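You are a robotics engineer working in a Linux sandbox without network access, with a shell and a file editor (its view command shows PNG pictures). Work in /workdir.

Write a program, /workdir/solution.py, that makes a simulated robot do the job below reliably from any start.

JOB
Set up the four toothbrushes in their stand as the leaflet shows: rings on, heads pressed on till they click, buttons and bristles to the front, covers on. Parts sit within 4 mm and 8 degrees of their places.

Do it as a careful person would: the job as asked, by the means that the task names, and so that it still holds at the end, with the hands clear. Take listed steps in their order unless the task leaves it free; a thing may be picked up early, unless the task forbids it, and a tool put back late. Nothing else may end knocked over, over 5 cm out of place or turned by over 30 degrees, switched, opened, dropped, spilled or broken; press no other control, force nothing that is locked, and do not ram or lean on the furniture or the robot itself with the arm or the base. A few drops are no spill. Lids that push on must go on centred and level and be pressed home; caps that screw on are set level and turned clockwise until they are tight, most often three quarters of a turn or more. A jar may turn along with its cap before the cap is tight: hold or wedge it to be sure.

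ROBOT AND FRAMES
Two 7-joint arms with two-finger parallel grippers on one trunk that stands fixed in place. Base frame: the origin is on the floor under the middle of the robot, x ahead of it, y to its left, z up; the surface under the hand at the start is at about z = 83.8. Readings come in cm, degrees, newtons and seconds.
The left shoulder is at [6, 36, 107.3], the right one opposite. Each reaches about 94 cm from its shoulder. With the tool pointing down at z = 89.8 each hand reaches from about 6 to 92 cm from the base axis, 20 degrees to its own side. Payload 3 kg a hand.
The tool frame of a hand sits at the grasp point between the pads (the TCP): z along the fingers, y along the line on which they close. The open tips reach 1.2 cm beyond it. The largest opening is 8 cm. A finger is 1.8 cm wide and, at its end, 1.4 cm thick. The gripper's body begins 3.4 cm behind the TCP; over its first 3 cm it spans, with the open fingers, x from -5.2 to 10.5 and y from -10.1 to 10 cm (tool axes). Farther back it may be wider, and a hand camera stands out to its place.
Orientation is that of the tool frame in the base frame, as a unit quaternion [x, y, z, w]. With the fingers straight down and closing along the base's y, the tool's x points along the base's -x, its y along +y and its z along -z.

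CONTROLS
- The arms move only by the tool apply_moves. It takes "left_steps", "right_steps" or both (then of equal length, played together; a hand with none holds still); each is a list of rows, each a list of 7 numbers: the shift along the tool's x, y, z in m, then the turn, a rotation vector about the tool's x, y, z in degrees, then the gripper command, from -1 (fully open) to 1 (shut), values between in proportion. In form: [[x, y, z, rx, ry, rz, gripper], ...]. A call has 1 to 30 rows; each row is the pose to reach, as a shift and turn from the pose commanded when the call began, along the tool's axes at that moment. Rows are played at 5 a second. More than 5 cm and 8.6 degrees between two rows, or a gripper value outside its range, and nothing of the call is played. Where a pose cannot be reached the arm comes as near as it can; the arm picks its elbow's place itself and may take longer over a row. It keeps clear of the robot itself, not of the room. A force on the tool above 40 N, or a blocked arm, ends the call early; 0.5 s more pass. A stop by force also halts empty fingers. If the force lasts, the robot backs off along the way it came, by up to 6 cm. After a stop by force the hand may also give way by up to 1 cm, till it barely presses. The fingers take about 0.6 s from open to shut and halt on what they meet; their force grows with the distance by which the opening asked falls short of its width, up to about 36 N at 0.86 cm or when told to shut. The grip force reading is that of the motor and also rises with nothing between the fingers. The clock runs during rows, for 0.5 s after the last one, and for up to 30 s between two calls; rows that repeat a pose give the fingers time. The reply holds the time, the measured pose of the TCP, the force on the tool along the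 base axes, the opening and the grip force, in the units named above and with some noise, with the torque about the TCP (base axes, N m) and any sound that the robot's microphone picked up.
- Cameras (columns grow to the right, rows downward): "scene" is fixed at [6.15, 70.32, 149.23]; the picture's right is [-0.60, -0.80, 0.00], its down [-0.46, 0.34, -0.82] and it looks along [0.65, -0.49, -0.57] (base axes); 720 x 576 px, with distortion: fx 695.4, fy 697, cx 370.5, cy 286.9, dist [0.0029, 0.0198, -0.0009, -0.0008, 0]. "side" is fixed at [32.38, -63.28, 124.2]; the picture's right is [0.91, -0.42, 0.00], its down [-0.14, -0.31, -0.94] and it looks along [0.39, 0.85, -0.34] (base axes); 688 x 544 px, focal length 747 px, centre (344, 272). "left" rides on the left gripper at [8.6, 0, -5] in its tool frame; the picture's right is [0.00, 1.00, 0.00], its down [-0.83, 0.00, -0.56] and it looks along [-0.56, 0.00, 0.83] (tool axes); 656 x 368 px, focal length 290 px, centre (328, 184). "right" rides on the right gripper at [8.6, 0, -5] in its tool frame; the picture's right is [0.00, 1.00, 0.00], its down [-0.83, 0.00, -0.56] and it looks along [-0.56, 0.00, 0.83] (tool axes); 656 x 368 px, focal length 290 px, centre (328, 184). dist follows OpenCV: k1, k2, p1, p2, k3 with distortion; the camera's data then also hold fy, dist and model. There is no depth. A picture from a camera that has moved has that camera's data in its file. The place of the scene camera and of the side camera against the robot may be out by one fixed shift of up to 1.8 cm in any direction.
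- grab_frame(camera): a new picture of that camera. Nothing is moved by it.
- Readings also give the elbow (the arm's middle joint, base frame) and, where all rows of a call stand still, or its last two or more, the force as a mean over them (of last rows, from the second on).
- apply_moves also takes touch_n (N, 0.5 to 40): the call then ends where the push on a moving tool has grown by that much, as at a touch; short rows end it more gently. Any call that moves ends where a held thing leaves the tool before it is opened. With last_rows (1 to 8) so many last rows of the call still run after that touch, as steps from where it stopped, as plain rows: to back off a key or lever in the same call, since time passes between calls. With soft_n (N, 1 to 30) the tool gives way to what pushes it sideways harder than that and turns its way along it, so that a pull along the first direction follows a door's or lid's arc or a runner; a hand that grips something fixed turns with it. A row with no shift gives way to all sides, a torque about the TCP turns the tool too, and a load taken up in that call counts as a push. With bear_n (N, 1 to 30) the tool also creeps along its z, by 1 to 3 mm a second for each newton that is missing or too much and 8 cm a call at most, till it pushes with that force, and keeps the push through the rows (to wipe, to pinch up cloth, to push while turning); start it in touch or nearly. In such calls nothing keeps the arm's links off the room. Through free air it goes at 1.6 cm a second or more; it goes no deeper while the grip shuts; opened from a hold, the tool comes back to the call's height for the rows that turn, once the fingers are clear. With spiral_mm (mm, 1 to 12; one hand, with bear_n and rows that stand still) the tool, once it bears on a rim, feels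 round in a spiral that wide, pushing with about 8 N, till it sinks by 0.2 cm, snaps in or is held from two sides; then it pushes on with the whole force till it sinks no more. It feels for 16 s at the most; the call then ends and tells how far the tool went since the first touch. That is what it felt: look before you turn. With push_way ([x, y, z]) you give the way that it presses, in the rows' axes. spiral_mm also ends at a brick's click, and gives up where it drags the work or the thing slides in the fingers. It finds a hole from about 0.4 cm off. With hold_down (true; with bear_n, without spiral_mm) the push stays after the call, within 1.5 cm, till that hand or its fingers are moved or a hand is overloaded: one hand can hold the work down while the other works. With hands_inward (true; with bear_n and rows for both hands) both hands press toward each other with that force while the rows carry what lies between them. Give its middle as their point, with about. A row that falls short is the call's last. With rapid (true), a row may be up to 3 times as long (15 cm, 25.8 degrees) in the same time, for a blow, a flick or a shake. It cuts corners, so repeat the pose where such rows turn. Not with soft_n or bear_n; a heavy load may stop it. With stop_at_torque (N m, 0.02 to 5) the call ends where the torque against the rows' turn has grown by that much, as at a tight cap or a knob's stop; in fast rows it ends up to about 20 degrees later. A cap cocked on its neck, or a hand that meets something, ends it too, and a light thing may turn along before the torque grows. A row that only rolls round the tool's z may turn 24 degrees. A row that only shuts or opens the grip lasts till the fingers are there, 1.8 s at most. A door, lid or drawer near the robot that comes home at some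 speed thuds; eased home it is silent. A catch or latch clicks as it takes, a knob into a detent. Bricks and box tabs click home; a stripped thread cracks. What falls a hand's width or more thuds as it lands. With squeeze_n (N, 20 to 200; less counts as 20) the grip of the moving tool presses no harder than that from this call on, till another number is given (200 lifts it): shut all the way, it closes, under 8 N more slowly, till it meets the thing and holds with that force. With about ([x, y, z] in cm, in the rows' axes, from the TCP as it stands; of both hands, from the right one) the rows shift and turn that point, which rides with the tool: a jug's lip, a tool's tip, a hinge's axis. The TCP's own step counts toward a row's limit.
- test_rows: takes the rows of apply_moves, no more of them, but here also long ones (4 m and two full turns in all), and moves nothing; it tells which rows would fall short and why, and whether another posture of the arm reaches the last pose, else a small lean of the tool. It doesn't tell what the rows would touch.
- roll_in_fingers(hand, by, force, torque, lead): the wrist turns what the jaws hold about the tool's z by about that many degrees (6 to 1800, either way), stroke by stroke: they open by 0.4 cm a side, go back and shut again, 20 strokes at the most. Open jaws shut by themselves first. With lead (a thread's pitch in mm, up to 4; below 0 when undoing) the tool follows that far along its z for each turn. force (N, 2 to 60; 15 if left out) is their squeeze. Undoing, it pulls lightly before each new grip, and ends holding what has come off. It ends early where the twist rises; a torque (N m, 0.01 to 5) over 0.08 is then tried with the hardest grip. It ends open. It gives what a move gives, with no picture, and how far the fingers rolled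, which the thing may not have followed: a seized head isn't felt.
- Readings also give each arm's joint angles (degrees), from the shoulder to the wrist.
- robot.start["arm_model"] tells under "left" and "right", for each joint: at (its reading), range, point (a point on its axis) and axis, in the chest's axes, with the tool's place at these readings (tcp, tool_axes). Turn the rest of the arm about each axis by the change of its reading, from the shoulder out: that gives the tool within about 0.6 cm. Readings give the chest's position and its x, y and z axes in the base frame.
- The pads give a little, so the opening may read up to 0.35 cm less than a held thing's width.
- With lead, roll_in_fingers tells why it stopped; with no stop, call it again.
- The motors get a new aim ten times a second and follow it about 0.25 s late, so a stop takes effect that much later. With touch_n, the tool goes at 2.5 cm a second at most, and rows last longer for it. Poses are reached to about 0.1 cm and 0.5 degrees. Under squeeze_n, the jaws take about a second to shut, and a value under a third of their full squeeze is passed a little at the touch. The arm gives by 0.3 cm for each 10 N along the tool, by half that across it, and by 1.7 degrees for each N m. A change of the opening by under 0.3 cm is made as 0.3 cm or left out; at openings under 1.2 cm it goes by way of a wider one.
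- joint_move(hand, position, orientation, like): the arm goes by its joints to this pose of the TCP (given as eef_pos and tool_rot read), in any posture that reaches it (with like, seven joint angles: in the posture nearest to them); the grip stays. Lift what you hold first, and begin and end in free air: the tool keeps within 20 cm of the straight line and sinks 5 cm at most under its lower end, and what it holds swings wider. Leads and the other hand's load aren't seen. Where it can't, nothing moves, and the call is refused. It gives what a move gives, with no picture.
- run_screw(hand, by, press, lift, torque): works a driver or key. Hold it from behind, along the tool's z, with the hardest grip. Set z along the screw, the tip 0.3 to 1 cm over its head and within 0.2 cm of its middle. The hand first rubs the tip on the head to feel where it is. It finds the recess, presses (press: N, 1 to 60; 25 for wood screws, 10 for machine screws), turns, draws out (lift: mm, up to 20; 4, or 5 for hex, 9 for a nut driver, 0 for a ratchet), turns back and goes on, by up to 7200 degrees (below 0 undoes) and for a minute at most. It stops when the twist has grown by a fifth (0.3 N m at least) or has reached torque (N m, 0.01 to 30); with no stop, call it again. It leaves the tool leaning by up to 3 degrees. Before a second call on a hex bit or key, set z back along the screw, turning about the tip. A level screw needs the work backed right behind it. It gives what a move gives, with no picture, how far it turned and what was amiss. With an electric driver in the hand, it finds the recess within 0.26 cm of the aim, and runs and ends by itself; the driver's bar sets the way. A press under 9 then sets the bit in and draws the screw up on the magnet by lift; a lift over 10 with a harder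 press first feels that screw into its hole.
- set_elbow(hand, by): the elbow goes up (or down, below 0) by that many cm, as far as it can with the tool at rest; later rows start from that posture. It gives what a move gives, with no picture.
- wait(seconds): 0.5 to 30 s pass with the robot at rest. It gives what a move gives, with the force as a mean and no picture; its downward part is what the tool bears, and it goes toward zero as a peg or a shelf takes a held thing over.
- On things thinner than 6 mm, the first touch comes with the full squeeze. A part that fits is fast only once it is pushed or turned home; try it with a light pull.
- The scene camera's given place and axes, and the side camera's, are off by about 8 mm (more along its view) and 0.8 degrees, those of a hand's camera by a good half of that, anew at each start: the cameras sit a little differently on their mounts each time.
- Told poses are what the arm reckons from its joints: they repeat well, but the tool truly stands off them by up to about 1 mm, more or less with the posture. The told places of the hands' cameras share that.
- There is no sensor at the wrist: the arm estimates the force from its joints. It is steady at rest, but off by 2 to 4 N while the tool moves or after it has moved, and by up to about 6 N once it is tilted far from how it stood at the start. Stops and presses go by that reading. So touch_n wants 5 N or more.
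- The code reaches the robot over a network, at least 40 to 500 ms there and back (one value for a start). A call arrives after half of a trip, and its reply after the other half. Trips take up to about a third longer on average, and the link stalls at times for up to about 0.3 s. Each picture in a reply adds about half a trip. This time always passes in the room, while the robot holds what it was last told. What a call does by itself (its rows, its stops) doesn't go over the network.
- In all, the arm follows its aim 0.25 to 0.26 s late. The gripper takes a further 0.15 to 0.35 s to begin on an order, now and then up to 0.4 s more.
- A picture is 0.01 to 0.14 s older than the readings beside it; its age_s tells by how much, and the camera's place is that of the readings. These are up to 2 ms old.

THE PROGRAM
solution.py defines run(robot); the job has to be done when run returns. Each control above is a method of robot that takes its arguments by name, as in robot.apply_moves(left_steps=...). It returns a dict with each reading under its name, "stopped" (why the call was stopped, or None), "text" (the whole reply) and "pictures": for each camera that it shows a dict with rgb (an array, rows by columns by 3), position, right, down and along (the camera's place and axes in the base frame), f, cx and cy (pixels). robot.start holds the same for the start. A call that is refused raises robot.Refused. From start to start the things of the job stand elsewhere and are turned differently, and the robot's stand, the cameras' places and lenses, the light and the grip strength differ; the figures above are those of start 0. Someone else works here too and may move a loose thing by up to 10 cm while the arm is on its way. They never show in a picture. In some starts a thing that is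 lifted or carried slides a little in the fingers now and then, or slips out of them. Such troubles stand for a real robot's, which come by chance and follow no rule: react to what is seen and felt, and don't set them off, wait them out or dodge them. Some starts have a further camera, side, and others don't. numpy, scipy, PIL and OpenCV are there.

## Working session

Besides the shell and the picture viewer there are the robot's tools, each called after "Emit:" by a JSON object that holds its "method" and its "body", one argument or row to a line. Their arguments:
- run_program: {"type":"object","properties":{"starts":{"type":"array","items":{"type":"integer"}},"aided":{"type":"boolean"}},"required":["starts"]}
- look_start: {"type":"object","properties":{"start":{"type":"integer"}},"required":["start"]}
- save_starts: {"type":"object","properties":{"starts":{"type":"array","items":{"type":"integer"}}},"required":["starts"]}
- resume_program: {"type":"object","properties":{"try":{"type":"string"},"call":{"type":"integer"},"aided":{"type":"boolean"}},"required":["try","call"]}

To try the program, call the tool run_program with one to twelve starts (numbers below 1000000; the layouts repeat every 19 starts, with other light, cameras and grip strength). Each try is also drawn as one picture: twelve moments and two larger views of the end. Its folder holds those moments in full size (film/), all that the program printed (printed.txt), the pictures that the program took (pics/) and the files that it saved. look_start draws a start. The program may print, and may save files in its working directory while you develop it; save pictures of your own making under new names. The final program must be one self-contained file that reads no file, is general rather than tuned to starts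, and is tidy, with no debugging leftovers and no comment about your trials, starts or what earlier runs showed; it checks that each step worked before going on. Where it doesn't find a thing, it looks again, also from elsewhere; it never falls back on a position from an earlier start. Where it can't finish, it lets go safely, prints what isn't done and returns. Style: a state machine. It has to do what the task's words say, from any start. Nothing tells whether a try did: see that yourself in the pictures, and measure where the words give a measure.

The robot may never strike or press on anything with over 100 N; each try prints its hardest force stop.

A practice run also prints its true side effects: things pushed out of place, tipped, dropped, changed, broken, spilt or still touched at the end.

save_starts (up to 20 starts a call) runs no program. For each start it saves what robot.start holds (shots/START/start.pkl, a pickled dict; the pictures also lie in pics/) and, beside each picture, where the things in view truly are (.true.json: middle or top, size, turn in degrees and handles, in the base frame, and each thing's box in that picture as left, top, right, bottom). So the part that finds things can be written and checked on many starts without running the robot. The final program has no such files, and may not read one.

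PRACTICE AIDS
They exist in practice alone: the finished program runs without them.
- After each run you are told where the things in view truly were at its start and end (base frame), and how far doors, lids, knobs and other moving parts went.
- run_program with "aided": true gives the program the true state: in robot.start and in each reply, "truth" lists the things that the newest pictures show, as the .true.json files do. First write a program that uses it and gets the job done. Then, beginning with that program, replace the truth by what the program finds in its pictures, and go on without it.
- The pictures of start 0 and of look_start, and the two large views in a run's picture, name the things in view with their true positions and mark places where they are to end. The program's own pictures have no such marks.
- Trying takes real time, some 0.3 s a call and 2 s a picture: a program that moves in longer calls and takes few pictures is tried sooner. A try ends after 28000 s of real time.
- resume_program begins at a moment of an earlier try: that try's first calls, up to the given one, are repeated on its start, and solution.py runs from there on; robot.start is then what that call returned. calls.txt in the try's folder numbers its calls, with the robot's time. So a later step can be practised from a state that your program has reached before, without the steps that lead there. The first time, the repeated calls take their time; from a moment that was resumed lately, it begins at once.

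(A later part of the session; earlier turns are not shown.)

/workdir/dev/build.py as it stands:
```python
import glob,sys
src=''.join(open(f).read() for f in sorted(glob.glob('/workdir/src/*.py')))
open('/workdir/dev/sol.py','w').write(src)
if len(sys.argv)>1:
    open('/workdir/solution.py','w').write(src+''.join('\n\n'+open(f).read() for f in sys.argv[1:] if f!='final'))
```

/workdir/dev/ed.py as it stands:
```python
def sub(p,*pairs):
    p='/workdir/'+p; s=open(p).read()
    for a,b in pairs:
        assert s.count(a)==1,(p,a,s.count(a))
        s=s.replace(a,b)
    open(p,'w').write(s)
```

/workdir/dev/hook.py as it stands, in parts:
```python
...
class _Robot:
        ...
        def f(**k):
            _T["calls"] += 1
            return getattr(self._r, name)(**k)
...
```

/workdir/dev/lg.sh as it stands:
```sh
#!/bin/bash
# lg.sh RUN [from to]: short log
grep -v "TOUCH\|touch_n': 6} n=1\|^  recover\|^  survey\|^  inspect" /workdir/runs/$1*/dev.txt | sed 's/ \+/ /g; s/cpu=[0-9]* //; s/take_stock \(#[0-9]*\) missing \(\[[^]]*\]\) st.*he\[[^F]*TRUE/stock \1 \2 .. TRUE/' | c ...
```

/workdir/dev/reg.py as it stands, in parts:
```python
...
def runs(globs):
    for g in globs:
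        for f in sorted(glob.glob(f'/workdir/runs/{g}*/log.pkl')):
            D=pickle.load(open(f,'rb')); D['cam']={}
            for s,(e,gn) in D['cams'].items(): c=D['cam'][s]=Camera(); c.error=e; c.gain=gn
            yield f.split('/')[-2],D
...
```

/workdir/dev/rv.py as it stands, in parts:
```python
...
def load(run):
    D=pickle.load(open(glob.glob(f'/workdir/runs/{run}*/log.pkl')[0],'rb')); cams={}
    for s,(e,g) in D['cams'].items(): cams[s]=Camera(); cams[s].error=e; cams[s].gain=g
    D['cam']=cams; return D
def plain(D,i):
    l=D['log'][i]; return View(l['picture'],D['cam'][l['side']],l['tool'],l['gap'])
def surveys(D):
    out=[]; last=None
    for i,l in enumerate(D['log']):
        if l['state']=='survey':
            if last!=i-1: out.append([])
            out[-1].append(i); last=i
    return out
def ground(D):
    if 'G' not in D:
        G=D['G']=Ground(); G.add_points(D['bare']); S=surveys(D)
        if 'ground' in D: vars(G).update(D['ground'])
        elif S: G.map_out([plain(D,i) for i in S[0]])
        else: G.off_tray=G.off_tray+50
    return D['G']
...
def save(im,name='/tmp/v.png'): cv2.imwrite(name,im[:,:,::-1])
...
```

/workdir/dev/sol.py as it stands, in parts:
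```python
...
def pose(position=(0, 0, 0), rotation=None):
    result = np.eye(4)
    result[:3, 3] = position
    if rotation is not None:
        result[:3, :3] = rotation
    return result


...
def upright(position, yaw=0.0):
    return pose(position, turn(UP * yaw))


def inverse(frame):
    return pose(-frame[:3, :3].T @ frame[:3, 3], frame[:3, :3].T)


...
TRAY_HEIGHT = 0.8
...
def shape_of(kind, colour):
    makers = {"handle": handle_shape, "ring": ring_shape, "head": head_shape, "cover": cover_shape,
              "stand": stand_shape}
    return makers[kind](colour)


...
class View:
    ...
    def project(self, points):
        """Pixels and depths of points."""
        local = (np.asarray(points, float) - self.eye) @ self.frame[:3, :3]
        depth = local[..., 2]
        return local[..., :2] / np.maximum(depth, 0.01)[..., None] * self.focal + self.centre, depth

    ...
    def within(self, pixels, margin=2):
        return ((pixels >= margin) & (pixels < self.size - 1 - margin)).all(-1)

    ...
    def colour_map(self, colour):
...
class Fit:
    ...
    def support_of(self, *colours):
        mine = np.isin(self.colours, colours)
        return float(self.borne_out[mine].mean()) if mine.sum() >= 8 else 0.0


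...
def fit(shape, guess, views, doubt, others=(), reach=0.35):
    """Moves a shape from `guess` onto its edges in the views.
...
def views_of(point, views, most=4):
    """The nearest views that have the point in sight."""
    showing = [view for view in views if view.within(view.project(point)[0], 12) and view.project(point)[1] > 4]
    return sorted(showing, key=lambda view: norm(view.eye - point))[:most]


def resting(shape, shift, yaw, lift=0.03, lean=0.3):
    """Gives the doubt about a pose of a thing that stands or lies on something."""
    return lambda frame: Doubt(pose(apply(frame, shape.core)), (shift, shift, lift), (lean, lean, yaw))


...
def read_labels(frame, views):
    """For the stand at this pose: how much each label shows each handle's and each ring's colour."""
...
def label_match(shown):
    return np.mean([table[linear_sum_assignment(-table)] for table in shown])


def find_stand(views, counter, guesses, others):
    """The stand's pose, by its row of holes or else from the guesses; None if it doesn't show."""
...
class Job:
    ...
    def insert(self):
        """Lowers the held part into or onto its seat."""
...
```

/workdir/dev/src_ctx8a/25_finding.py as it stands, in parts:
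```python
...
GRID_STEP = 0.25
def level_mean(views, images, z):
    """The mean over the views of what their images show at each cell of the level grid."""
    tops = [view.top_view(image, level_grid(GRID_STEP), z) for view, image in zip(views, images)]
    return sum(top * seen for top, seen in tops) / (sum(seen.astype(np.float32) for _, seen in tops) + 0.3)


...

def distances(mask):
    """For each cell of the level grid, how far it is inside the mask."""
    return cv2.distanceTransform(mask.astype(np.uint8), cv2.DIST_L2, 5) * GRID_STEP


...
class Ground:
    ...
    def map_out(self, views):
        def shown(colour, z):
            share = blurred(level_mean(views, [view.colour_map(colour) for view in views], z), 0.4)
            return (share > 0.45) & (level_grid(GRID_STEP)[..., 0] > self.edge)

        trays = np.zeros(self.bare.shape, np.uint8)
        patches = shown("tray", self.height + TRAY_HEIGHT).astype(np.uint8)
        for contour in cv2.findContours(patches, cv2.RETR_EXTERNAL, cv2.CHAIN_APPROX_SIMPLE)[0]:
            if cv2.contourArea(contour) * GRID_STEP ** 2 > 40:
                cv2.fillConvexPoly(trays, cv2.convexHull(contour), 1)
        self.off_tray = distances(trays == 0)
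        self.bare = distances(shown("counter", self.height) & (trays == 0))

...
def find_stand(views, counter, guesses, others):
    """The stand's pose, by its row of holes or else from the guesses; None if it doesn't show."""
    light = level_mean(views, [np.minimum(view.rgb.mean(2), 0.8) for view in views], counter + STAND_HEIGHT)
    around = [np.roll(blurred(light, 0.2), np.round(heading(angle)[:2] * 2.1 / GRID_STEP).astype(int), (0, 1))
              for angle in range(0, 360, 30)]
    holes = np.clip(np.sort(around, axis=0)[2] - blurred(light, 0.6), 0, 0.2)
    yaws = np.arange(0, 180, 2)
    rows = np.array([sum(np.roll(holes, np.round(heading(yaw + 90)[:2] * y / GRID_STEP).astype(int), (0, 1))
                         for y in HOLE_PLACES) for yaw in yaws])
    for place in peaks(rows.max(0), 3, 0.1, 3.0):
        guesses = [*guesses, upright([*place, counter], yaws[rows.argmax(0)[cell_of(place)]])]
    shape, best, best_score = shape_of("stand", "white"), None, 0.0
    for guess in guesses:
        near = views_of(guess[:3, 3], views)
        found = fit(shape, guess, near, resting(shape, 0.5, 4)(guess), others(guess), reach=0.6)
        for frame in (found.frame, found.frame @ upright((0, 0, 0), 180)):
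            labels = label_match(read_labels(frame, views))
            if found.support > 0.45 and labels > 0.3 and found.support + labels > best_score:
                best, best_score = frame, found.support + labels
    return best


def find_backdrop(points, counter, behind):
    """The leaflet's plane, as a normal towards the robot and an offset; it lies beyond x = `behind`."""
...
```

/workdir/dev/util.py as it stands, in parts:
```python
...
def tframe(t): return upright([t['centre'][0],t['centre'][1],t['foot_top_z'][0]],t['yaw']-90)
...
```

```bash
cd /workdir; export OMP_NUM_THREADS=1; python3 dev/build.py; cat dev/reg.py | head -20; cat dev/sv.py; cat > /tmp/a.py <<'E'
import sys; sys.path.insert(0,'/workdir/dev')
from reg import *
for name,D in runs(sys.argv[1:]):
    S=surveys(D)[0][:12]; V=[plain(D,i) for i in S]; G=ground(D)
    t=next(t for i in S for t in D['log'][i]['truth'] if 'stand' in t['name']); T=tframe(t); shape=shape_of('stand','white')
    out=[]
    for dy in (0,-5,5):
        g=T@pose((0,dy,0)); f=fit(shape,g,views_of(g[:3,3],V),resting(shape,.5,4)(g),[],reach=.6); sh=read_labels(f.frame,V)
        out.append(f"s{f.support:.2f} o{f.support_of('opening'):.2f} l{label_match(sh):.2f} min{min(tb[linear_sum_assignment(-tb)].min() for tb in sh):.2f}")
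    fr=find_stand(V,G.height,[],lambda g:[])
    print(name,' | '.join(out),(inverse(T)@fr)[:2,3].round(1),flush=True)
E
python3 /tmp/a.py '029*' '028*' '027*'
```

```text
"""re-run the close sightings of logged runs: reg.py KINDS run-globs"""
import sys; sys.path.insert(0,'/workdir/dev')
from rv import *
def runs(globs):
    for g in globs:
        for f in sorted(glob.glob(f'/workdir/runs/{g}*/log.pkl')):
            D=pickle.load(open(f,'rb')); D['cam']={}
            for s,(e,gn) in D['cams'].items(): c=D['cam'][s]=Camera(); c.error=e; c.gain=gn
            yield f.split('/')[-2],D
def terr(l,th,frame):
    c=[t for t in l['truth'] if th.kind in t['name'] and (th.kind not in('handle','ring') or th.colour in t['name'])]
    mid=apply(frame,[0,0,th.shape.middle[2]]); c=[t for t in c if norm(mid-t['centre'])<2]
    return (mid-c[0]['centre'], wrap(yaw_of(frame)-c[0]['yaw']+90,{'cover':90,'ring':1e-3}.get(th.kind,360))) if c else (np.full(3,np.nan),np.nan)
if __name__=='__main__':
    kinds=sys.argv[1].split(','); S={}
    for name,D in runs(sys.argv[2:]):
        for i,l in enumerate(D['log']):
            if l['state'] not in('approach','align','verify'): continue
            R,a,v=state(D,i)
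            if l['state']=='align':
"""re-run the surveys of logged runs: sv.py run-globs"""
import sys; sys.path.insert(0,'/workdir/dev')
from reg import *
import os
for name,D in runs(sys.argv[1:]):
    for S in surveys(D)[:int(os.environ.get('NS',9))]:
        for n in ([12] if len(S)<=12 else [12,len(S)]):
            t0=time.process_time(); R,a,v=state(D,S[0]); import copy; R.ground=copy.copy(R.ground); V=[plain(D,i) for i in S[:n]]
            miss=take_stock(R,V); T={}
            for i in S:
                for t in D['log'][i]['truth']: T[t['name']+str(np.round(t['centre']))]=t
            out=[]; worst=0
            for p in R.parts:
                if p.slot is not None: continue
                e,y=terr({'truth':list(T.values())},p,p.frame)
                if fallen(p.frame): out.append(f'FALLEN {p} {p.place.round(1)} {p.frame[:3,2].round(2)} {p.frame[:3,0].round(2)}')
                elif np.isnan(e[0]): out.append(f'{p}?{p.frame[:3,3].round(1)}{yaw_of(p.frame):.0f}')
                elif norm(e)>.35 or abs(y)>15: out.append(f'{p} {e.round(2)} {y:.0f}')
            print(name,S[0],n,'cpu%.0f'%(time.process_time()-t0),'missing',miss,'|'.join(out),flush=True)
029_start38 s0.89 o0.00 l0.95 min0.63 | s0.75 o0.00 l0.75 min0.00 | s0.73 o0.00 l0.70 min0.00 [ 0.1 -0. ]
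029_start41 s0.87 o0.00 l1.00 min1.00 | s0.69 o0.00 l0.75 min0.00 | s0.72 o0.00 l0.75 min0.00 [0.1 5.1]
029_start43 s0.89 o0.00 l1.00 min1.00 | s0.63 o0.00 l0.75 min0.00 | s0.71 o0.00 l0.75 min0.00 [-0.   0.1]
029_start46 s0.84 o0.00 l1.00 min1.00 | s0.62 o0.00 l0.75 min0.00 | s0.66 o0.00 l0.75 min0.00 [-0.  0.]
029_start48 s0.82 o0.00 l1.00 min1.00 | s0.65 o0.00 l0.75 min0.00 | s0.62 o0.00 l0.75 min0.00 [0.  0.1]
028_start27 s0.84 o0.00 l1.00 min1.00 | s0.61 o0.00 l0.75 min0.00 | s0.67 o0.00 l0.75 min0.00 [0.  0.1]
028_start28 s0.97 o0.00 l0.99 min0.96 | s0.82 o0.00 l0.75 min0.00 | s0.75 o0.00 l0.75 min0.00 [ 0.1 -0. ]
028_start29 s0.82 o0.00 l1.00 min1.00 | s0.64 o0.00 l0.75 min0.00 | s0.62 o0.00 l0.75 min0.00 [-0.1 -0.2]
028_start30 s0.88 o0.00 l1.00 min0.98 | s0.62 o0.00 l0.75 min0.00 | s0.66 o0.00 l0.75 min0.00 [-0.  -0.2]
028_start31 s0.83 o0.00 l1.00 min1.00 | s0.68 o0.00 l0.75 min0.00 | s0.66 o0.00 l0.75 min0.00 [-0.1 -0. ]
028_start32 s0.89 o0.00 l1.00 min1.00 | s0.71 o0.00 l0.75 min0.00 | s0.68 o0.00 l0.75 min0.00 [ 0.1 -0.1]
028_start37 s0.90 o0.00 l1.00 min1.00 | s0.71 o0.00 l0.75 min0.00 | s0.70 o0.00 l0.75 min0.00 [ 0.  -0.1]
027_start19 s0.77 o0.00 l0.98 min0.81 | s0.61 o0.00 l0.75 min0.00 | s0.71 o0.00 l0.72 min0.00 [ 0.  -0.1]
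027_start20 s0.85 o0.00 l1.00 min1.00 | s0.63 o0.00 l0.75 min0.00 | s0.66 o0.00 l0.75 min0.00 [0.1 0. ]
027_start21 s0.91 o0.00 l1.00 min1.00 | s0.68 o0.00 l0.75 min0.00 | s0.70 o0.00 l0.75 min0.00 [-0.1 -0.1]
027_start22 s0.85 o0.00 l0.97 min0.83 | s0.65 o0.00 l0.75 min0.00 | s0.69 o0.00 l0.73 min0.00 [0.1 0. ]
027_start23 s0.88 o0.00 l1.00 min1.00 | s0.63 o0.00 l0.75 min0.00 | s0.67 o0.00 l0.75 min0.00 [-0. -0.]
027_start24 s0.87 o0.00 l0.99 min0.97 | s0.61 o0.00 l0.75 min0.00 | s0.68 o0.00 l0.75 min0.00 [-0.  0.]
027_start25 s0.83 o0.00 l1.00 min1.00 | s0.68 o0.00 l0.76 min0.00 | s0.64 o0.00 l0.75 min0.00 [ 0.  -0.1]
027_start26 s0.85 o0.00 l1.00 min1.00 | s0.67 o0.00 l0.75 min0.00 | s0.61 o0.00 l0.75 min0.00 [-0.1 -0.1]
```

```bash
cd /workdir; W=230 dev/lg.sh 029_start41 45 200 | grep -v "sight_fitted\|sight_held\|sight_loose.*lean 0" | tail -42; echo; W=230 dev/lg.sh 029_start38 | grep -A12 DROP | grep -v sight_fitted | head -12
```

```text
== call 403 t=1054 purple handle at [71.85 4.55 83.91] -> 2 left side 0 pitch 10 cost 2.5
== call 422 t=1092 black handle at [73.48 51.08 84.6 ] -> 0 left side 0 pitch 0 cost 1.2
== call 436 t=1127 orange ring at [61.46 37.57 84.62] -> 2 left side 0 pitch 0 cost 1.5
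 DROP orange ring from [64.1 23.65 84.66]
 take_stock #154 missing [] ha[71.9 -2. 83.9]195 TRUE 
== call 476 t=1235 orange ring at [62.04 26.12 83.82] -> 2 left side 0 pitch 10 cost 2.1
== call 492 t=1278 green ring at [64.59 52.2 84.6 ] -> 1 left side 0 pitch 0 cost 1.4
== call 508 t=1318 red ring at [62.17 32.54 84.6 ] -> 0 left side 0 pitch 0 cost 1.4
== call 522 t=1346 head at [ 74.09 -15.19 84.59] -> 0 [66. 13. 83.8] right side -22 pitch 10 cost 6.3
 put_down
== call 538 t=1395 head at [66. 13. 83.8] -> 0 left side -22 pitch 20 cost 2.3
== call 556 t=1438 head at [ 73.38 -21.77 84.6 ] -> 1 right side 22 pitch 30 cost 4.2
 play t=1483.0 {'touch_n': 30} n=21 at [ 73.29 14.49 102.02] left [-0.03 0.11 1.85] F [ 0. -2.1 24.1] gap 0.76 heard 'snap' 
 play t=1484.0 {} n=2 at [ 73.32 14.43 102.02] left [ 0.03 -0.06 -1.7 ] F [-1.3 -0.2 2.6] gap 0.76 heard '' 
== call 574 t=1487 head at [ 72.67 -28.32 84.58] -> 2 right side 22 pitch 20 cost 3.1
 sight_loose #173 head d [ 0.05 0.01 -0. ] 5 
 DROP head from [ 72.01 9.19 100.4 ]
 take_stock #185 missing [] ha[71.9 -1.9 83.9]196 TRUE 
== call 618 t=1609 head at [74.8 -8.68 84.63] -> 2 [65. 8. 83.8] right side -22 pitch 0 cost 5.6
 play t=1631.2 {} n=19 at [74.78 -8.6 94.91] left [-0.01 0.07 -0.02] F [ 0.3 -0.6 -0.5] gap 3.4 heard 'thud' 
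 put_down
== call 630 t=1652 head at [65. 8. 83.8] -> 2 left side -22 pitch 0 cost 2.9
 play t=1689.8 {'touch_n': 30} n=21 at [ 72.23 9.38 102.07] left [ 0.14 -0.01 1.83] F [-0.3 -0.6 28.4] gap 0.66 heard 'snap' 
 play t=1690.8 {} n=2 at [ 72.09 9.38 102.08] left [-0.14 0. -1.67] F [ 2. -1.1 1.3] gap 0.66 heard '' 
== call 647 t=1694 cover at [ 64.42 -20.79 84.53] -> 1 left side 0 pitch 25 cost 1.9
 play t=1725.6 {'touch_n': 6} n=9 at [ 72.94 14.45 104.91] left [-0.01 0.11 0.07] F [0.9 0.2 3.1] gap 2.24 heard '' 
== call 662 t=1728 cover at [ 65.16 -14.24 84.56] -> 2 left side 0 pitch 10 cost 0.9
 DROP cover from [ 67.22 8.9 103.14]
 UNTWIST left [ 65.92 7.94 112.05] [88.6, 28.6, -73.4, 100.0, 26.2, 58.5, 9.5]
 -> [ 56.02 30.01 114.84] [26.4, -2.5, -19.6, 107.9, 0.5, 86.7, 6.6]
 take_stock #208 missing ['cover'] ha[71.9 -2. 83.8]195 he[ 55.9 -30. 83.6]203F TRUE cover[ 8.3 24.6 1.1]/90
 take_stock #220 missing ['head', 'cover'] ha[71.9 -1.9 83.8]197 TRUE cover[ 8.3 24.6 1.1]/90
== call 733 t=1925 cover at [ 61.83 -26.73 84.54] -> 2 left side 0 pitch 30 cost 3.1
 play t=1969.7 {'touch_n': 6} n=9 at [ 71.97 9.35 104.93] left [0.03 0.02 0.05] F [1.2 0.7 2.6] gap 2.24 heard '' 
== call 751 t=1972 cover at [65.9 -7.67 84.56] -> 0 left side 0 pitch 0 cost 0.4
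 play t=2002.3 {'touch_n': 6} n=9 at [ 73.84 19.26 104.71] left [ 0.01 -0.01 0.06] F [-0.4 0. 2. ] gap 2.24 heard '' 
 REACH right row 24 (row 24: joint 1 at its end (1 is at the shoulder); short by 0.8 cm and 0.0 degrees) [163.9, -54.1, -92.0, 87.4, -71.9, 87.2, 80.5] [32.98, -35.19, 125.62]
 !! inspect Setback("the right arm didn't get through: it fell short")
 REACH right row 1 (row 1: joint 1 at its end (1 is at the shoulder); short by 0.3 cm and 0.0 degrees) [163.8, -53.7, -91.8, 86.9, -71.4, 87.5, 80.0] [32.9, -35.2, 125.81]
 UNTWIST right [ 61.31 5.83 112.06] [163.6, -52.3, -92.7, 86.9, -69.9, 86.2, 80.2]
 -> [ 56.05 -23.04 114.8 ] [23.2, -0.4, -9.7, 105.6, 2.6, 86.5, 13.1]
 take_stock #239 missing ['head', 'cover'] ha[71.9 -2. 83.9]195 TRUE cover[ 8.3 24.6 1.1]/90

 DROP purple handle from [70. 45.34 85.05]
 take_stock #33 missing [] ha[69.2 47. 86. ]106F TRUE handle[71.3 39.8 85.9]/91
== call 115 t=286 purple handle at [69.16 46.98 86.02] -> 3 [70. 53.4 86.14] left side -15 pitch 0 FALLEN obl -15.0 to lean 91 cost 3.2
 sight_loose #35 purple handle d [ 0.07 -0.04 -0.01] -0 err [-0.08 -0.03 -0.01] -92 lean 90.9/91
 sight_held #36 purple handle s 0.65/143 d [-0.1 0.03 0.08] [-0.04 -0.12 0.23] err [-0.09 0.13 0.07] -92 lean 90.8/90
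 put_down
 take_stock #48 missing [] ha[70.3 53.3 86. ]90F TRUE handle[70.4 45.8 85.9]/90
 !! choose Setback('no handle that is still needed was found within reach')
 take_stock #60 missing [] ha[70.3 53.3 86. ]90F TRUE handle[70.4 45.8 85.9]/90
```

```bash
cd /workdir; for s in 43 46 48; do echo "#### $s"; W=200 dev/lg.sh 029_start$s | grep -v "sight_fitted\|sight_held\|sight_loose.*lean 0\|cost [0-3]\.[0-9]$\|snap\|{} n=2"; done
```

```text
#### 43
 stock #11 [] .. TRUE 
PLAN {('handle', 4): 0.37, ('ring', 3): 0.87, ('head', 1): 0.91, ('cover', 1): 0.3}
 DROP pink handle from [67.4 39.07 84.77]
 take_stock #33 missing [] ha[68.9 40.8 85.2]51F TRUE handle[64.1 35.1 85.1]/90
 sight_loose #35 pink handle d [ 0.04 -0.09 0.06] -0 err [ 0.07 -0.13 0.04] -91 lean 90.7/90
 put_down
 take_stock #48 missing [] ha[71.7 48.1 84.7]290 TRUE 
 DROP yellow ring from [ 72.35 35.56 100.63]
 take_stock #70 missing ['yellow ring'] ri[67.3 46.2 84.7]358 TRUE 
 take_stock #82 missing ['yellow ring'] ri[67.4 46.2 84.7]358 TRUE 
 !! choose Setback('no ring that is still needed was found within reach')
 take_stock #98 missing ['yellow ring'] TRUE 
 take_stock #110 missing ['yellow ring'] TRUE 
 !! choose Setback('no ring that is still needed was found within reach')
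 take_stock #123 missing ['yellow ring'] TRUE 
 take_stock #135 missing ['yellow ring'] TRUE 
 DROP head from [ 76.45 24.78 100.4 ]
 take_stock #149 missing ['yellow ring', 'head'] TRUE head[73.3 15.7 85.1]/84
 take_stock #161 missing ['yellow ring', 'head'] TRUE head[73.3 15.7 85.1]/84
== call 471 t=1332 head at [ 77.54 -10.12 84.61] -> 3 left side 22 pitch 30 cost 4.9
 sight_loose #163 head d [0.03 0. 0.02] 7 
== call 486 t=1371 head at [79.6 9.57 84.68] -> 1 left side -22 pitch 10 cost 5.3
 UNTWIST left [ 66.06 20.49 111.66] [99.0, 32.1, -88.9, 114.2, 9.5, 46.7, 51.1]
 -> [ 56.03 36.25 114.78] [0.6, -3.1, -0.8, 108.8, -0.3, 86.4, 0.0]
== call 507 t=1422 head at [78.27 -3.55 84.56] -> 2 left side -112 pitch -20 cost 9.3
 DROP cover from [65.07 4.21 85.06]
 take_stock #184 missing ['yellow ring', 'head'] co[63.4 4.8 83.8]326? TRUE cover[63.3 4.8 84.9]/90 head[73.3 15.7 85.1]/84
 take_stock #196 missing ['yellow ring', 'head'] co[63.3 4.9 83.8]56? TRUE cover[63.3 4.8 84.9]/90 head[73.3 15.7 85.1]/84
 examine
 sight_cover #201 4 views [64.12 5.81 84.93] axis [-0.57 -0.82 0. ] err [ 0.1 -0.02 0.03] 22 lean 90.0/90
 play t=1738.9 {'touch_n': 6} n=9 at [ 78. 20.48 104.89] left [-0.02 0.08 0.12] F [-1.4 -0.2 1.8] gap 2.22 heard '' 
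 play t=1769.3 {'touch_n': 6} n=9 at [ 76.25 24.98 104.75] left [-0.01 -0.06 0.07] F [-0.8 -0.7 -0.3] gap 2.22 heard '' 
 play t=1800.4 {'touch_n': 6} n=9 at [ 74.66 29.81 104.69] left [-0.01 0. 0.1 ] F [-1.6 1. 2.1] gap 2.22 heard '' 
end t=1810 pics=212 setbacks=6
#### 46
 stock #11 [] .. TRUE 
PLAN {('handle', 1): 0.22, ('ring', 2): 0.74, ('head', 2): 0.12, ('cover', 2): 0.26}
 DROP purple handle from [72.84 43.55 85.1 ]
 take_stock #24 missing [] st[73.4 16.2 83.8]201 ha[77. 39.7 84.6]176 ha[78.3 52.8 84.6]174 ha[76.4 33.1 83.8]305 ri[68.7 47.1 84.6]12 ri[67.5 33.9 84.6]359 ri[69.3 53.7 84.6]5 ri[68.1 40.5 84.6]349 h
 play t=223.0 {'touch_n': 9} n=3 at [76.5 33.75 96.1 ] left [0.05 0.01 0.49] F [ 0. -2.3 8.5] gap 4.4 heard '' 
 !! grasp Setback('the fingers met something on their way down to the pink handle')
 take_stock #38 missing [] ha[77.1 39.7 84.6]176 ha[78.3 52.8 84.6]173 ha[76.4 33.1 83.8]309 ha[73.2 42.7 86. ]77F TRUE handle[71.5 35.4 85.9]/90
 play t=325.2 {'touch_n': 9} n=3 at [77.01 33.56 96.1 ] left [0.04 0.01 0.51] F [ 0.7 -1.2 10. ] gap 4.4 heard '' 
 !! grasp Setback('the fingers met something on their way down to the pink handle')
 play t=328.0 {} n=3 at [76.94 33.57 98.33] left [-0.07 0.01 -0.57] F [ 0.9 -0.4 1. ] gap 4.4 heard '' 
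 take_stock #51 missing [] ha[77.1 39.7 84.6]176 ha[78.3 52.8 84.6]173 ha[76.5 33.1 83.8]60 ha[73.1 42.7 86. ]77F TRUE handle[71.5 35.4 85.9]/90
 sight_loose #52 pink handle None
 !! approach Setback('the pink handle is no longer where it was')
 take_stock #64 missing [] ha[77. 39.7 84.6]176 ha[78.3 52.8 84.6]173 ha[76.4 33.1 83.8]306 ha[73.1 42.7 86. ]77F TRUE handle[71.5 35.4 85.9]/90
 !! approach Setback('there is no clear way for the left hand')
 take_stock #78 missing [] ha[77. 39.7 84.6]176 ha[78.3 52.8 84.6]174 ha[76.4 33.1 83.8]304 ha[73.1 42.7 86. ]77F TRUE handle[71.5 35.4 85.9]/90
 sight_loose #80 pink handle None
 !! approach Setback('the pink handle is no longer where it was')
 take_stock #92 missing [] ha[77.1 39.7 84.6]176 ha[78.3 52.8 84.6]173 ha[76.4 33.1 83.9]311 ha[73.1 42.7 86. ]77F TRUE handle[71.5 35.4 85.9]/90
 play t=739.3 {'touch_n': 9} n=3 at [76.71 33.76 96.1 ] left [ 0.08 -0. 0.46] F [ 2. -0.2 9.1] gap 4.4 heard '' 
 !! grasp Setback('the fingers met something on their way down to the pink handle')
 take_stock #105 missing [] ha[77. 39.7 84.6]176 ha[78.3 52.8 84.6]173 ha[76.4 33.1 83.8]306 ha[73.1 42.7 86. ]77F TRUE handle[71.5 35.4 85.9]/90
 UNTWIST left [ 65.98 18.44 106.62] [84.4, 28.7, -75.3, 108.5, 25.5, 57.1, 20.6]
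 -> [ 55.99 35.28 114.84] [1.4, -3.2, -0.6, 108.9, 0.2, 86.3, 0.7]
 !! choose Setback('no handle that is still needed was found within reach')
 take_stock #123 missing [] ha[76.4 33.1 84.6]176 ha[73.1 42.7 86.1]77F TRUE handle[71.5 35.4 85.9]/90
 !! choose Setback('no handle that is still needed was found within reach')
 take_stock #136 missing [] ha[76.4 33.1 84.6]175 ha[73.1 42.7 86.1]77F TRUE handle[71.5 35.4 85.9]/90
 DROP yellow ring from [67.61 26.45 98.27]
 take_stock #153 missing [] ha[76.4 33.1 84.6]176 ha[73.1 42.7 86. ]77F TRUE handle[71.5 35.4 85.9]/90
 !! choose Setback('no ring that is still needed was found within reach')
 take_stock #166 missing [] ha[76.4 33.1 84.6]176 ha[73.1 42.7 86.1]77F TRUE handle[71.5 35.4 85.9]/90
 !! choose Setback('no ring that is still needed was found within reach')
 take_stock #179 missing [] ha[76.4 33.1 84.6]175 ha[73.1 42.7 86. ]77F TRUE handle[71.5 35.4 85.9]/90
 UNTWIST right [ 66.01 1.99 108.79] [82.4, 37.7, -63.3, 88.9, 30.2, 60.9, 16.5]
 -> [ 56. -25.06 114.84] [17.7, -1.2, -6.2, 106.5, 2.3, 86.6, 10.9]
 play t=1589.5 {'touch_n': 6} n=9 at [ 72.26 18.52 104.63] left [-0.02 -0.01 0.09] F [0.2 1.3 5.1] gap 2.23 heard '' 
end t=1614 pics=188 setbacks=12
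#### 48
 stock #11 [] .. TRUE 
PLAN {('handle', 3): 0.18, ('ring', 4): 0.92, ('head', 2): 0.88, ('cover', 3): 0.33}
 DROP black handle from [73.66 45.57 87.23]
 take_stock #30 missing [] ha[76.3 35.3 84.6]180 ha[73. 41.2 86.1]29F TRUE handle[66.4 37.6 85.9]/90
 sight_loose #32 black handle d [ 0.08 0.11 -0.18] -4 err [ 0.24 -0.06 -0.12] 92 lean 91.1/90
 put_down
 take_stock #45 missing [] ha[76.3 35.3 84.6]180 ha[77.9 54.9 83.8]172 TRUE 
 DROP yellow ring from [ 78.99 18.85 100.4 ]
 take_stock #73 missing [] ri[73.4 16.4 83.9]350 TRUE 
 sight_loose #75 yellow ring d [ 0.02 -0.03 0.01] 0 
== call 276 t=698 head at [77.36 -5.14 84.65] -> 0 left side -68 pitch 10 cost 8.6
== call 293 t=736 head at [ 77.05 -11.71 84.58] -> 1 left side -68 pitch 20 cost 7.3
 DROP head from [ 77.18 13.97 100.28]
 take_stock #93 missing ['head'] he[ 76.8 -18.3 84.6]147 he[ 76.6 -24.9 84.6]179 TRUE head[76. 25. 87.8]/84 ring[79.2 19.1 97.1]/180
 take_stock #105 missing ['head'] he[ 76.9 -18.3 84.6]144 he[ 76.6 -24.9 84.6]173 TRUE head[76. 25. 87.8]/84 ring[79.2 19.1 97.1]/180
== call 366 t=940 head at [ 76.88 -18.29 84.57] -> 2 right side 22 pitch 30 cost 4.1
 sight_loose #110 head d [0.08 0.05 0. ] 6 
 !! choose Setback('no head that is still needed was found within reach')
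 take_stock #124 missing ['head'] TRUE head[76. 25. 87.8]/84 ring[79.2 19.1 97.1]/180
 take_stock #136 missing ['head'] TRUE head[76. 25. 87.8]/84 ring[79.2 19.1 97.1]/180
 !! choose Setback('no head that is still needed was found within reach')
 take_stock #149 missing ['head'] TRUE head[76. 25. 87.8]/84 ring[79.2 19.1 97.1]/180
 take_stock #161 missing ['head'] TRUE head[76. 25. 87.8]/84 ring[79.2 19.1 97.1]/180
 play t=1394.4 {'touch_n': 6} n=9 at [ 77.13 4.1 104.97] left [ 0.03 -0.01 0.08] F [0.3 1.1 3.2] gap 2.23 heard '' 
 play t=1426.5 {'touch_n': 6} n=9 at [ 77.63 9.16 104.9 ] left [-0.03 -0.04 0.11] F [0.8 0.6 3.6] gap 2.23 heard '' 
 DROP cover from [70.01 5.07 86.38]
 take_stock #181 missing [] co[69.6 3.9 83.8]358? he[64.2 1.3 84.5]212F TRUE head[76. 25. 87.8]/84 ring[79.2 19.1 97.1]/180
 examine
 sight_cover #186 4 views [69.56 3.89 83.79] axis [ 0.02 -0.01 1. ] err [-0.01 -0.02 0.04] 0 lean 1.3/0
 sight_loose #187 cover d [ 0.1 -0.16 -0.02] -1 err [ 0.09 -0.18 0.03] -1 lean 1.4/0
 play t=1626.9 {'touch_n': 6} n=9 at [ 79.01 19.12 104.95] left [0.02 0.08 0.07] F [ 0.1 -1.4 1.4] gap 2.23 heard '' 
end t=1640 pics=191 setbacks=6
```

```bash
cd /workdir; export OMP_NUM_THREADS=1
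python3 - <<'E'
import sys; sys.path.insert(0,'dev')
from ed import sub
sub('src/25_finding.py',
('''    shape, best, best_score = shape_of("stand", "white"), None, 0.0
    for guess in guesses:
        near = views_of(guess[:3, 3], views)
        found = fit(shape, guess, near, resting(shape, 0.5, 4)(guess), others(guess), reach=0.6)
        for frame in (found.frame, found.frame @ upright((0, 0, 0), 180)):
            labels = label_match(read_labels(frame, views))
            if found.support > 0.45 and labels > 0.3 and found.support + labels > best_score:
                best, best_score = frame, found.support + labels
    return best
''','''    shape, best, best_score = shape_of("stand", "white"), None, 0.0
    while guesses:
        guess, *guesses = guesses
        near = views_of(guess[:3, 3], views)
        found = fit(shape, guess, near, resting(shape, 0.5, 4)(guess), others(guess), reach=0.6)
        for frame in (found.frame, found.frame @ upright((0, 0, 0), 180)):
            labels = label_match(read_labels(frame, views))
            if found.support > 0.45 and labels > 0.3 and found.support + labels > best_score + 0.01:
                best, best_score = frame, found.support + labels
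                guesses += [frame @ pose((0, way * HOLE_PITCH, 0)) for way in (-1, 1)]  # it may be out by a hole
    return best
'''),
('''        patches = shown("tray", self.height + TRAY_HEIGHT).astype(np.uint8)
''','''        patches = cv2.morphologyEx(shown("tray", self.height + TRAY_HEIGHT).astype(np.uint8), cv2.MORPH_OPEN, round_kernel(1))
        patches = cv2.morphologyEx(patches, cv2.MORPH_CLOSE, round_kernel(6))  # over what lies across a tray
'''),
('''def distances(mask):''','''def round_kernel(width):
    return cv2.getStructuringElement(cv2.MORPH_ELLIPSE, (int(width / GRID_STEP) + 1,) * 2)


def distances(mask):'''))
E
grep -n "HOLE_PLACES *=" src/*.py; cat > dev/gm.py <<'E'
"""draw the ground maps of all surveys: gm.py run-globs"""
import sys; sys.path.insert(0,'/workdir/dev')
from reg import *
import copy,os
ims=[]
for name,D in runs(sys.argv[1:]):
    for S in [surveys(D)[int(k)] for k in os.environ.get('S','0').split(',')]:
        G=copy.copy(ground(D)); V=[plain(D,i) for i in S[:12]]; G.map_out(V)
        rgb=np.dstack([level_mean(V,[np.ascontiguousarray(v.raw[:,:,c]).astype(np.float32) for v in V],G.height+.8) for c in range(3)]).clip(0,255).astype(np.uint8)
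        m=(G.off_tray==0).astype(np.uint8); cs=cv2.findContours(m,cv2.RETR_EXTERNAL,cv2.CHAIN_APPROX_NONE)[0]; rgb=np.ascontiguousarray(rgb); cv2.drawContours(rgb,cs,-1,(255,0,0),1)
        ims.append(rgb[::-1,::-1]); print(name,S[0],[np.round(np.array(cv2.minAreaRect(c)[1])*.25,1) for c in cs],flush=True)
while len(ims)%2: ims.append(ims[0]*0)
save(np.vstack([np.hstack(ims[i:i+2]) for i in range(0,len(ims),2)]))
E
```

```text
src/10_shapes.py:109:HOLE_PLACES = (-7.5, -2.5, 2.5, 7.5)
```

```bash
cd /workdir; export OMP_NUM_THREADS=1; sed -i 's/^HOLE_PLACES = (-7.5, -2.5, 2.5, 7.5)/HOLE_PITCH, HOLE_PLACES = 5.0, (-7.5, -2.5, 2.5, 7.5)/' src/10_shapes.py; python3 dev/build.py; python3 /tmp/a.py 029_start41 028_start28 | cut -c1-20,90-; S=0,1 python3 dev/gm.py 029_start46 029_start38 029_start43 029_start48
```

```text
029_start41 s0.87 o00.00 [0.1 0.2]
028_start28 s0.97 o00.00 [ 0.1 -0. ]
029_start46 0 [array([17.3, 27.4]), array([27.5, 17.2])]
029_start46 13 [array([17.3, 27.4]), array([27.5, 17.3])]
029_start38 0 [array([27., 17.]), array([17.2, 27.2])]
029_start38 22 [array([17., 27.]), array([17.2, 27.2])]
029_start43 0 [array([27.6, 17.4]), array([27.6, 17.3])]
029_start43 22 [array([27.6, 17.4]), array([27.6, 17.5])]
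029_start48 0 [array([27.3, 17.3]), array([16.8, 27. ])]
029_start48 19 [array([27.3, 17.3]), array([17., 27.])]
```

View /tmp/v.png

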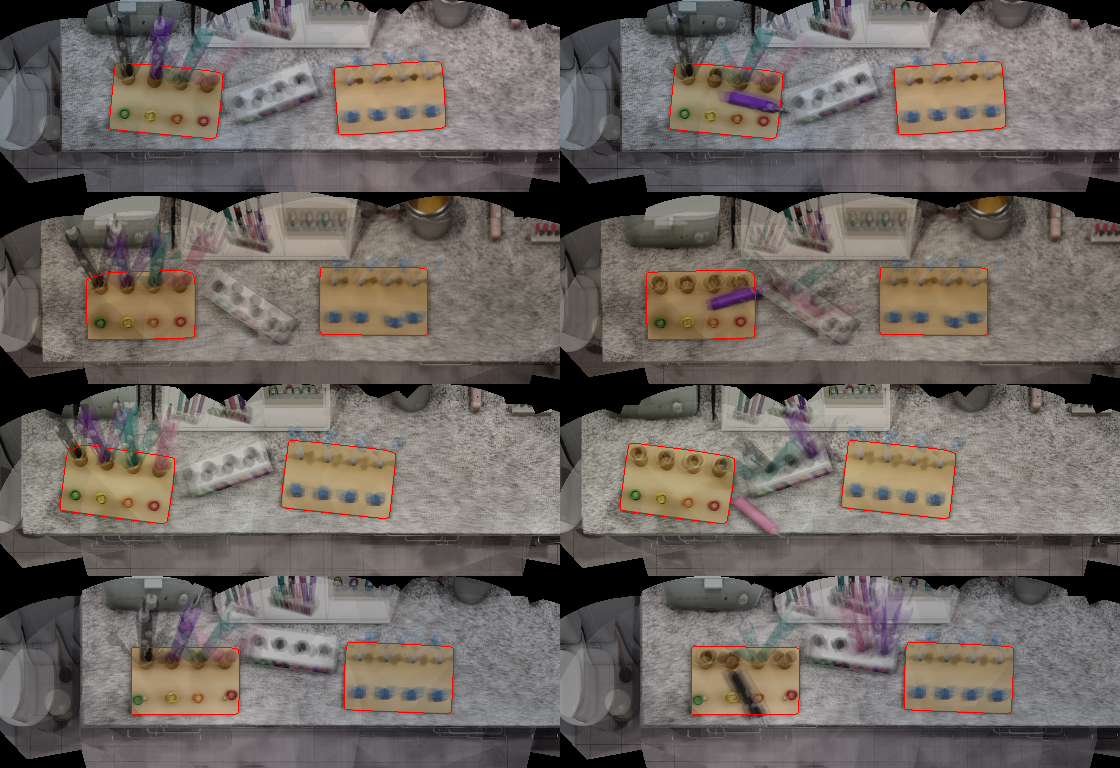

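```bash
cd /workdir; export OMP_NUM_THREADS=1; python3 - <<'E'
import sys; sys.path.insert(0,'dev')
from ed import sub
sub('src/25_finding.py',
('''cv2.fillConvexPoly(trays, cv2.convexHull(contour), 1)''','''cv2.fillConvexPoly(trays, np.round(cv2.boxPoints(cv2.minAreaRect(contour))).astype(int), 1)'''))
E
python3 dev/build.py; cat > dev/at.py <<'E'
"""crops round a point in a range of logged views: at.py RUN first last x y z"""
import sys; sys.path.insert(0,'/workdir/dev')
from rv import *
D=load(sys.argv[1]); p=np.array(list(map(float,sys.argv[4:7]))); ims=[]
for i in range(int(sys.argv[2]),int(sys.argv[3])+1):
    v=plain(D,i); c,d=v.project(p)
    if v.within(c,5) and d>4:
        h=int(290*6/d); im=cv2.getRectSubPix(v.raw,(2*h,2*h),tuple(map(float,c))); m=cv2.getRectSubPix((v.colour_map('bristle')*255).astype(np.uint8),(2*h,2*h),tuple(map(float,c)))
        im=cv2.resize(im,(160,160),interpolation=cv2.INTER_CUBIC); cv2.putText(im,str(i),(2,12),0,.45,(255,0,0)); ims.append(np.vstack([im,np.dstack([cv2.resize(m,(160,160))]*3)]))
ims=ims[:16]
while len(ims)%8: ims.append(ims[0]*0)
save(np.vstack([np.hstack(ims[i:i+8]) for i in range(0,len(ims),8)]))
E
python3 dev/at.py 029_start43 138 161 73.3 15.7 85.1
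```

```text
(no output)
```

View /tmp/v.png

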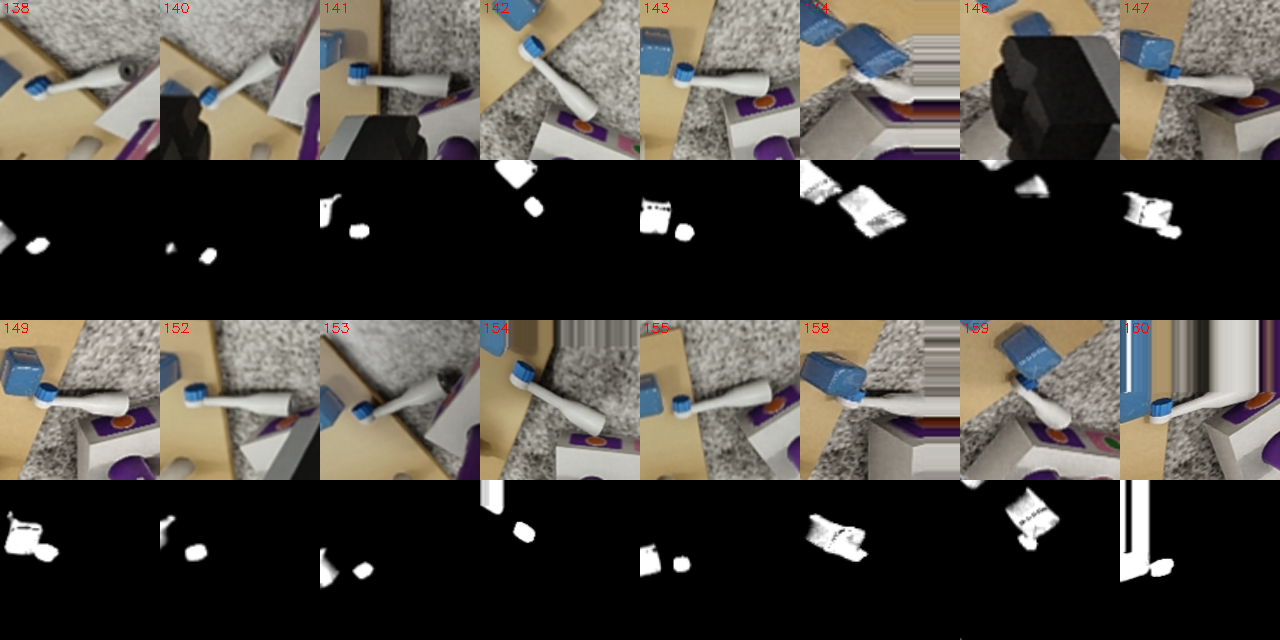

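```bash
cd /workdir; sed -n '/^class View/,/^def [a-z_]*(/p' src/20_vision.py; sed -n '/^class Shape/,/^def /p' src/10_shapes.py
```

```text
class View:
    """One picture of a hand's camera, with the tool's pose and opening at that moment.

    `load` is the shape and pose of a held part that is in the way.
    """

    def __init__(self, picture, camera, tool, gap, load=None):
        axes = np.column_stack([picture["right"], picture["down"], picture["along"]])
        self.told = pose(picture["position"], Rotation.from_matrix(axes).as_matrix())
        self.picture = picture
        self.raw = picture["rgb"]
        self.focal = picture["f"]
        self.centre = np.array([picture["cx"], picture["cy"]]) - 0.5
        self.size = np.array(self.raw.shape[1::-1])
        self.camera = camera
        self.tool = tool
        self.gap = round(gap, 1)
        self.load = load
        self.refresh()

    def refresh(self):
        self.place()
        self.rgb = (self.raw * self.camera.gain).astype(np.float32)
        self._maps = {}

    def place(self):
        self.frame = self.told @ pose(self.camera.error[:3], turn(self.camera.error[3:]))
        self.eye = self.frame[:3, 3]

    def project(self, points):
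        """Pixels and depths of points."""
        local = (np.asarray(points, float) - self.eye) @ self.frame[:3, :3]
        depth = local[..., 2]
        return local[..., :2] / np.maximum(depth, 0.01)[..., None] * self.focal + self.centre, depth

    def rays(self, pixels):
        local = np.concatenate([(pixels - self.centre) / self.focal, np.ones(pixels.shape[:-1] + (1,))], -1)
        return local @ self.frame[:3, :3].T / norm(local)[..., None]

    def on_level(self, pixels, z):
        rays = self.rays(pixels)
        return self.eye + rays * ((z - self.eye[2]) / rays[..., 2])[..., None]

    def within(self, pixels, margin=2):
        return ((pixels >= margin) & (pixels < self.size - 1 - margin)).all(-1)

    def free(self):
        """Mask of the pixels that the fingers and their load leave free."""
        if "free" not in self._maps:
            mask = np.ones(self.raw.shape[:2], np.uint8)
            bodies = [apply(self.tool, piece.points) for piece in gripper_shape(self.gap, 0.2).pieces[:6]]
            if self.load:
                bodies += [apply(self.load[1], piece.points * [1.25, 1.25, 1]) for piece in self.load[0].solids]
            for points in bodies:
                cv2.fillConvexPoly(mask, cv2.convexHull(self.project(points)[0].astype(np.int32)), 0)
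            self._maps["free"] = mask
        return self._maps["free"]

    def colour_map(self, colour):
        if colour not in self._maps:
            self._maps[colour] = likeness(colour, self.rgb)
            if colour == "white":
                self._maps[colour] *= ramp(grain(self.rgb), 0.018, 0.009)
            if colour == "counter":
                self._maps[colour] *= ramp(grain(self.rgb), 0.006, 0.012)
        return self._maps[colour]

    def look_up(self, image, points):
        """Values of `image` where the points show, and whether they are in sight."""
        pixels, depth = self.project(points)
        seen = self.within(pixels) & (depth > 2)
        column, row = np.moveaxis(np.where(seen[..., None], pixels + 0.5, 0).astype(int), -1, 0)
        return image[row, column], seen & (self.free()[row, column] > 0)

    def top_view(self, image, grid, z):
        """`image` redrawn on a level grid at height z, and where that is in sight."""
        points = np.dstack([grid, np.full(grid.shape[:2], z)])
        pixels, depth = self.project(points)
        pixels = pixels.astype(np.float32)
        seen = cv2.remap(self.free(), pixels, None, cv2.INTER_NEAREST) > 0
        seen &= self.within(pixels) & (depth > 2) & (norm(points - self.eye) < 48)
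        return cv2.remap(image, pixels, None, cv2.INTER_LINEAR), seen


STATED_COUNTER_HEIGHT = 83.8
WORK_AREA = ((50.0, 98.0), (-55.0, 85.0))


@functools.cache
def level_grid(step, area=WORK_AREA):
class Shape:
    """Pieces; the first is the one by whose colour the thing is found."""

    def __init__(self, pieces, step=0.4):
        self.pieces = pieces
        self.solids = [piece for piece in pieces if not piece.skin]
        self.corners = np.vstack([piece.points for piece in self.solids])
        self.middle = (self.corners.min(0) + self.corners.max(0)) / 2
        self.core = pieces[0].middle
        self.step = step

    def cloud(self):
        return np.vstack([piece.surface(self.step) for piece in self.solids])

    def samples(self):
        """For each colour, some points of the surface that show it, and their normals."""
        groups = {}
        for piece in self.pieces:
            points = piece.surface(piece.radius / 12)
            normals = piece.planes[(points @ piece.planes[:, :3].T + piece.planes[:, 3]).argmax(1), :3]
            bare = np.all([other.distance(points + 0.02 * normals) > 0 for other in self.pieces], axis=0)
            groups.setdefault(piece.colour, []).append(np.hstack([points, normals])[bare])
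        groups = {colour: np.vstack(rows) for colour, rows in groups.items() if colour not in ("steel", "mouth")}
        return {colour: np.random.default_rng(0).permutation(rows)[:120].reshape(-1, 2, 3).swapaxes(0, 1)
                for colour, rows in groups.items()}

    def distance(self, points):
        """Least distance of the points from the shape; below 0 where one is inside."""
        least = np.inf
        for piece in self.solids:
            near = points[(np.abs(points - piece.middle) < piece.half + 2.5).all(1)]
            if len(near):
                least = min(least, piece.distance(near).min())
        return least


TRAY_HEIGHT = 0.8
STAND_HEIGHT = 3.6
HOLE_PITCH, HOLE_PLACES = 5.0, (-7.5, -2.5, 2.5, 7.5)
HOLE_FLOOR = 0.9
SHOULDER = 12.0
COLLAR = 12.8
SHAFT_TIP = 14.9
RING_HEIGHT = 0.72
BRISTLE_HEIGHT = 6.5
COVER_HEIGHT = 2.5
COVER_SEAT = (0.33, 0.0, 5.0)
HANDLE_COLOURS = ("teal", "black", "pink", "purple")
RING_COLOURS = ("yellow", "red", "green", "orange")


def handle_shape(colour):
```

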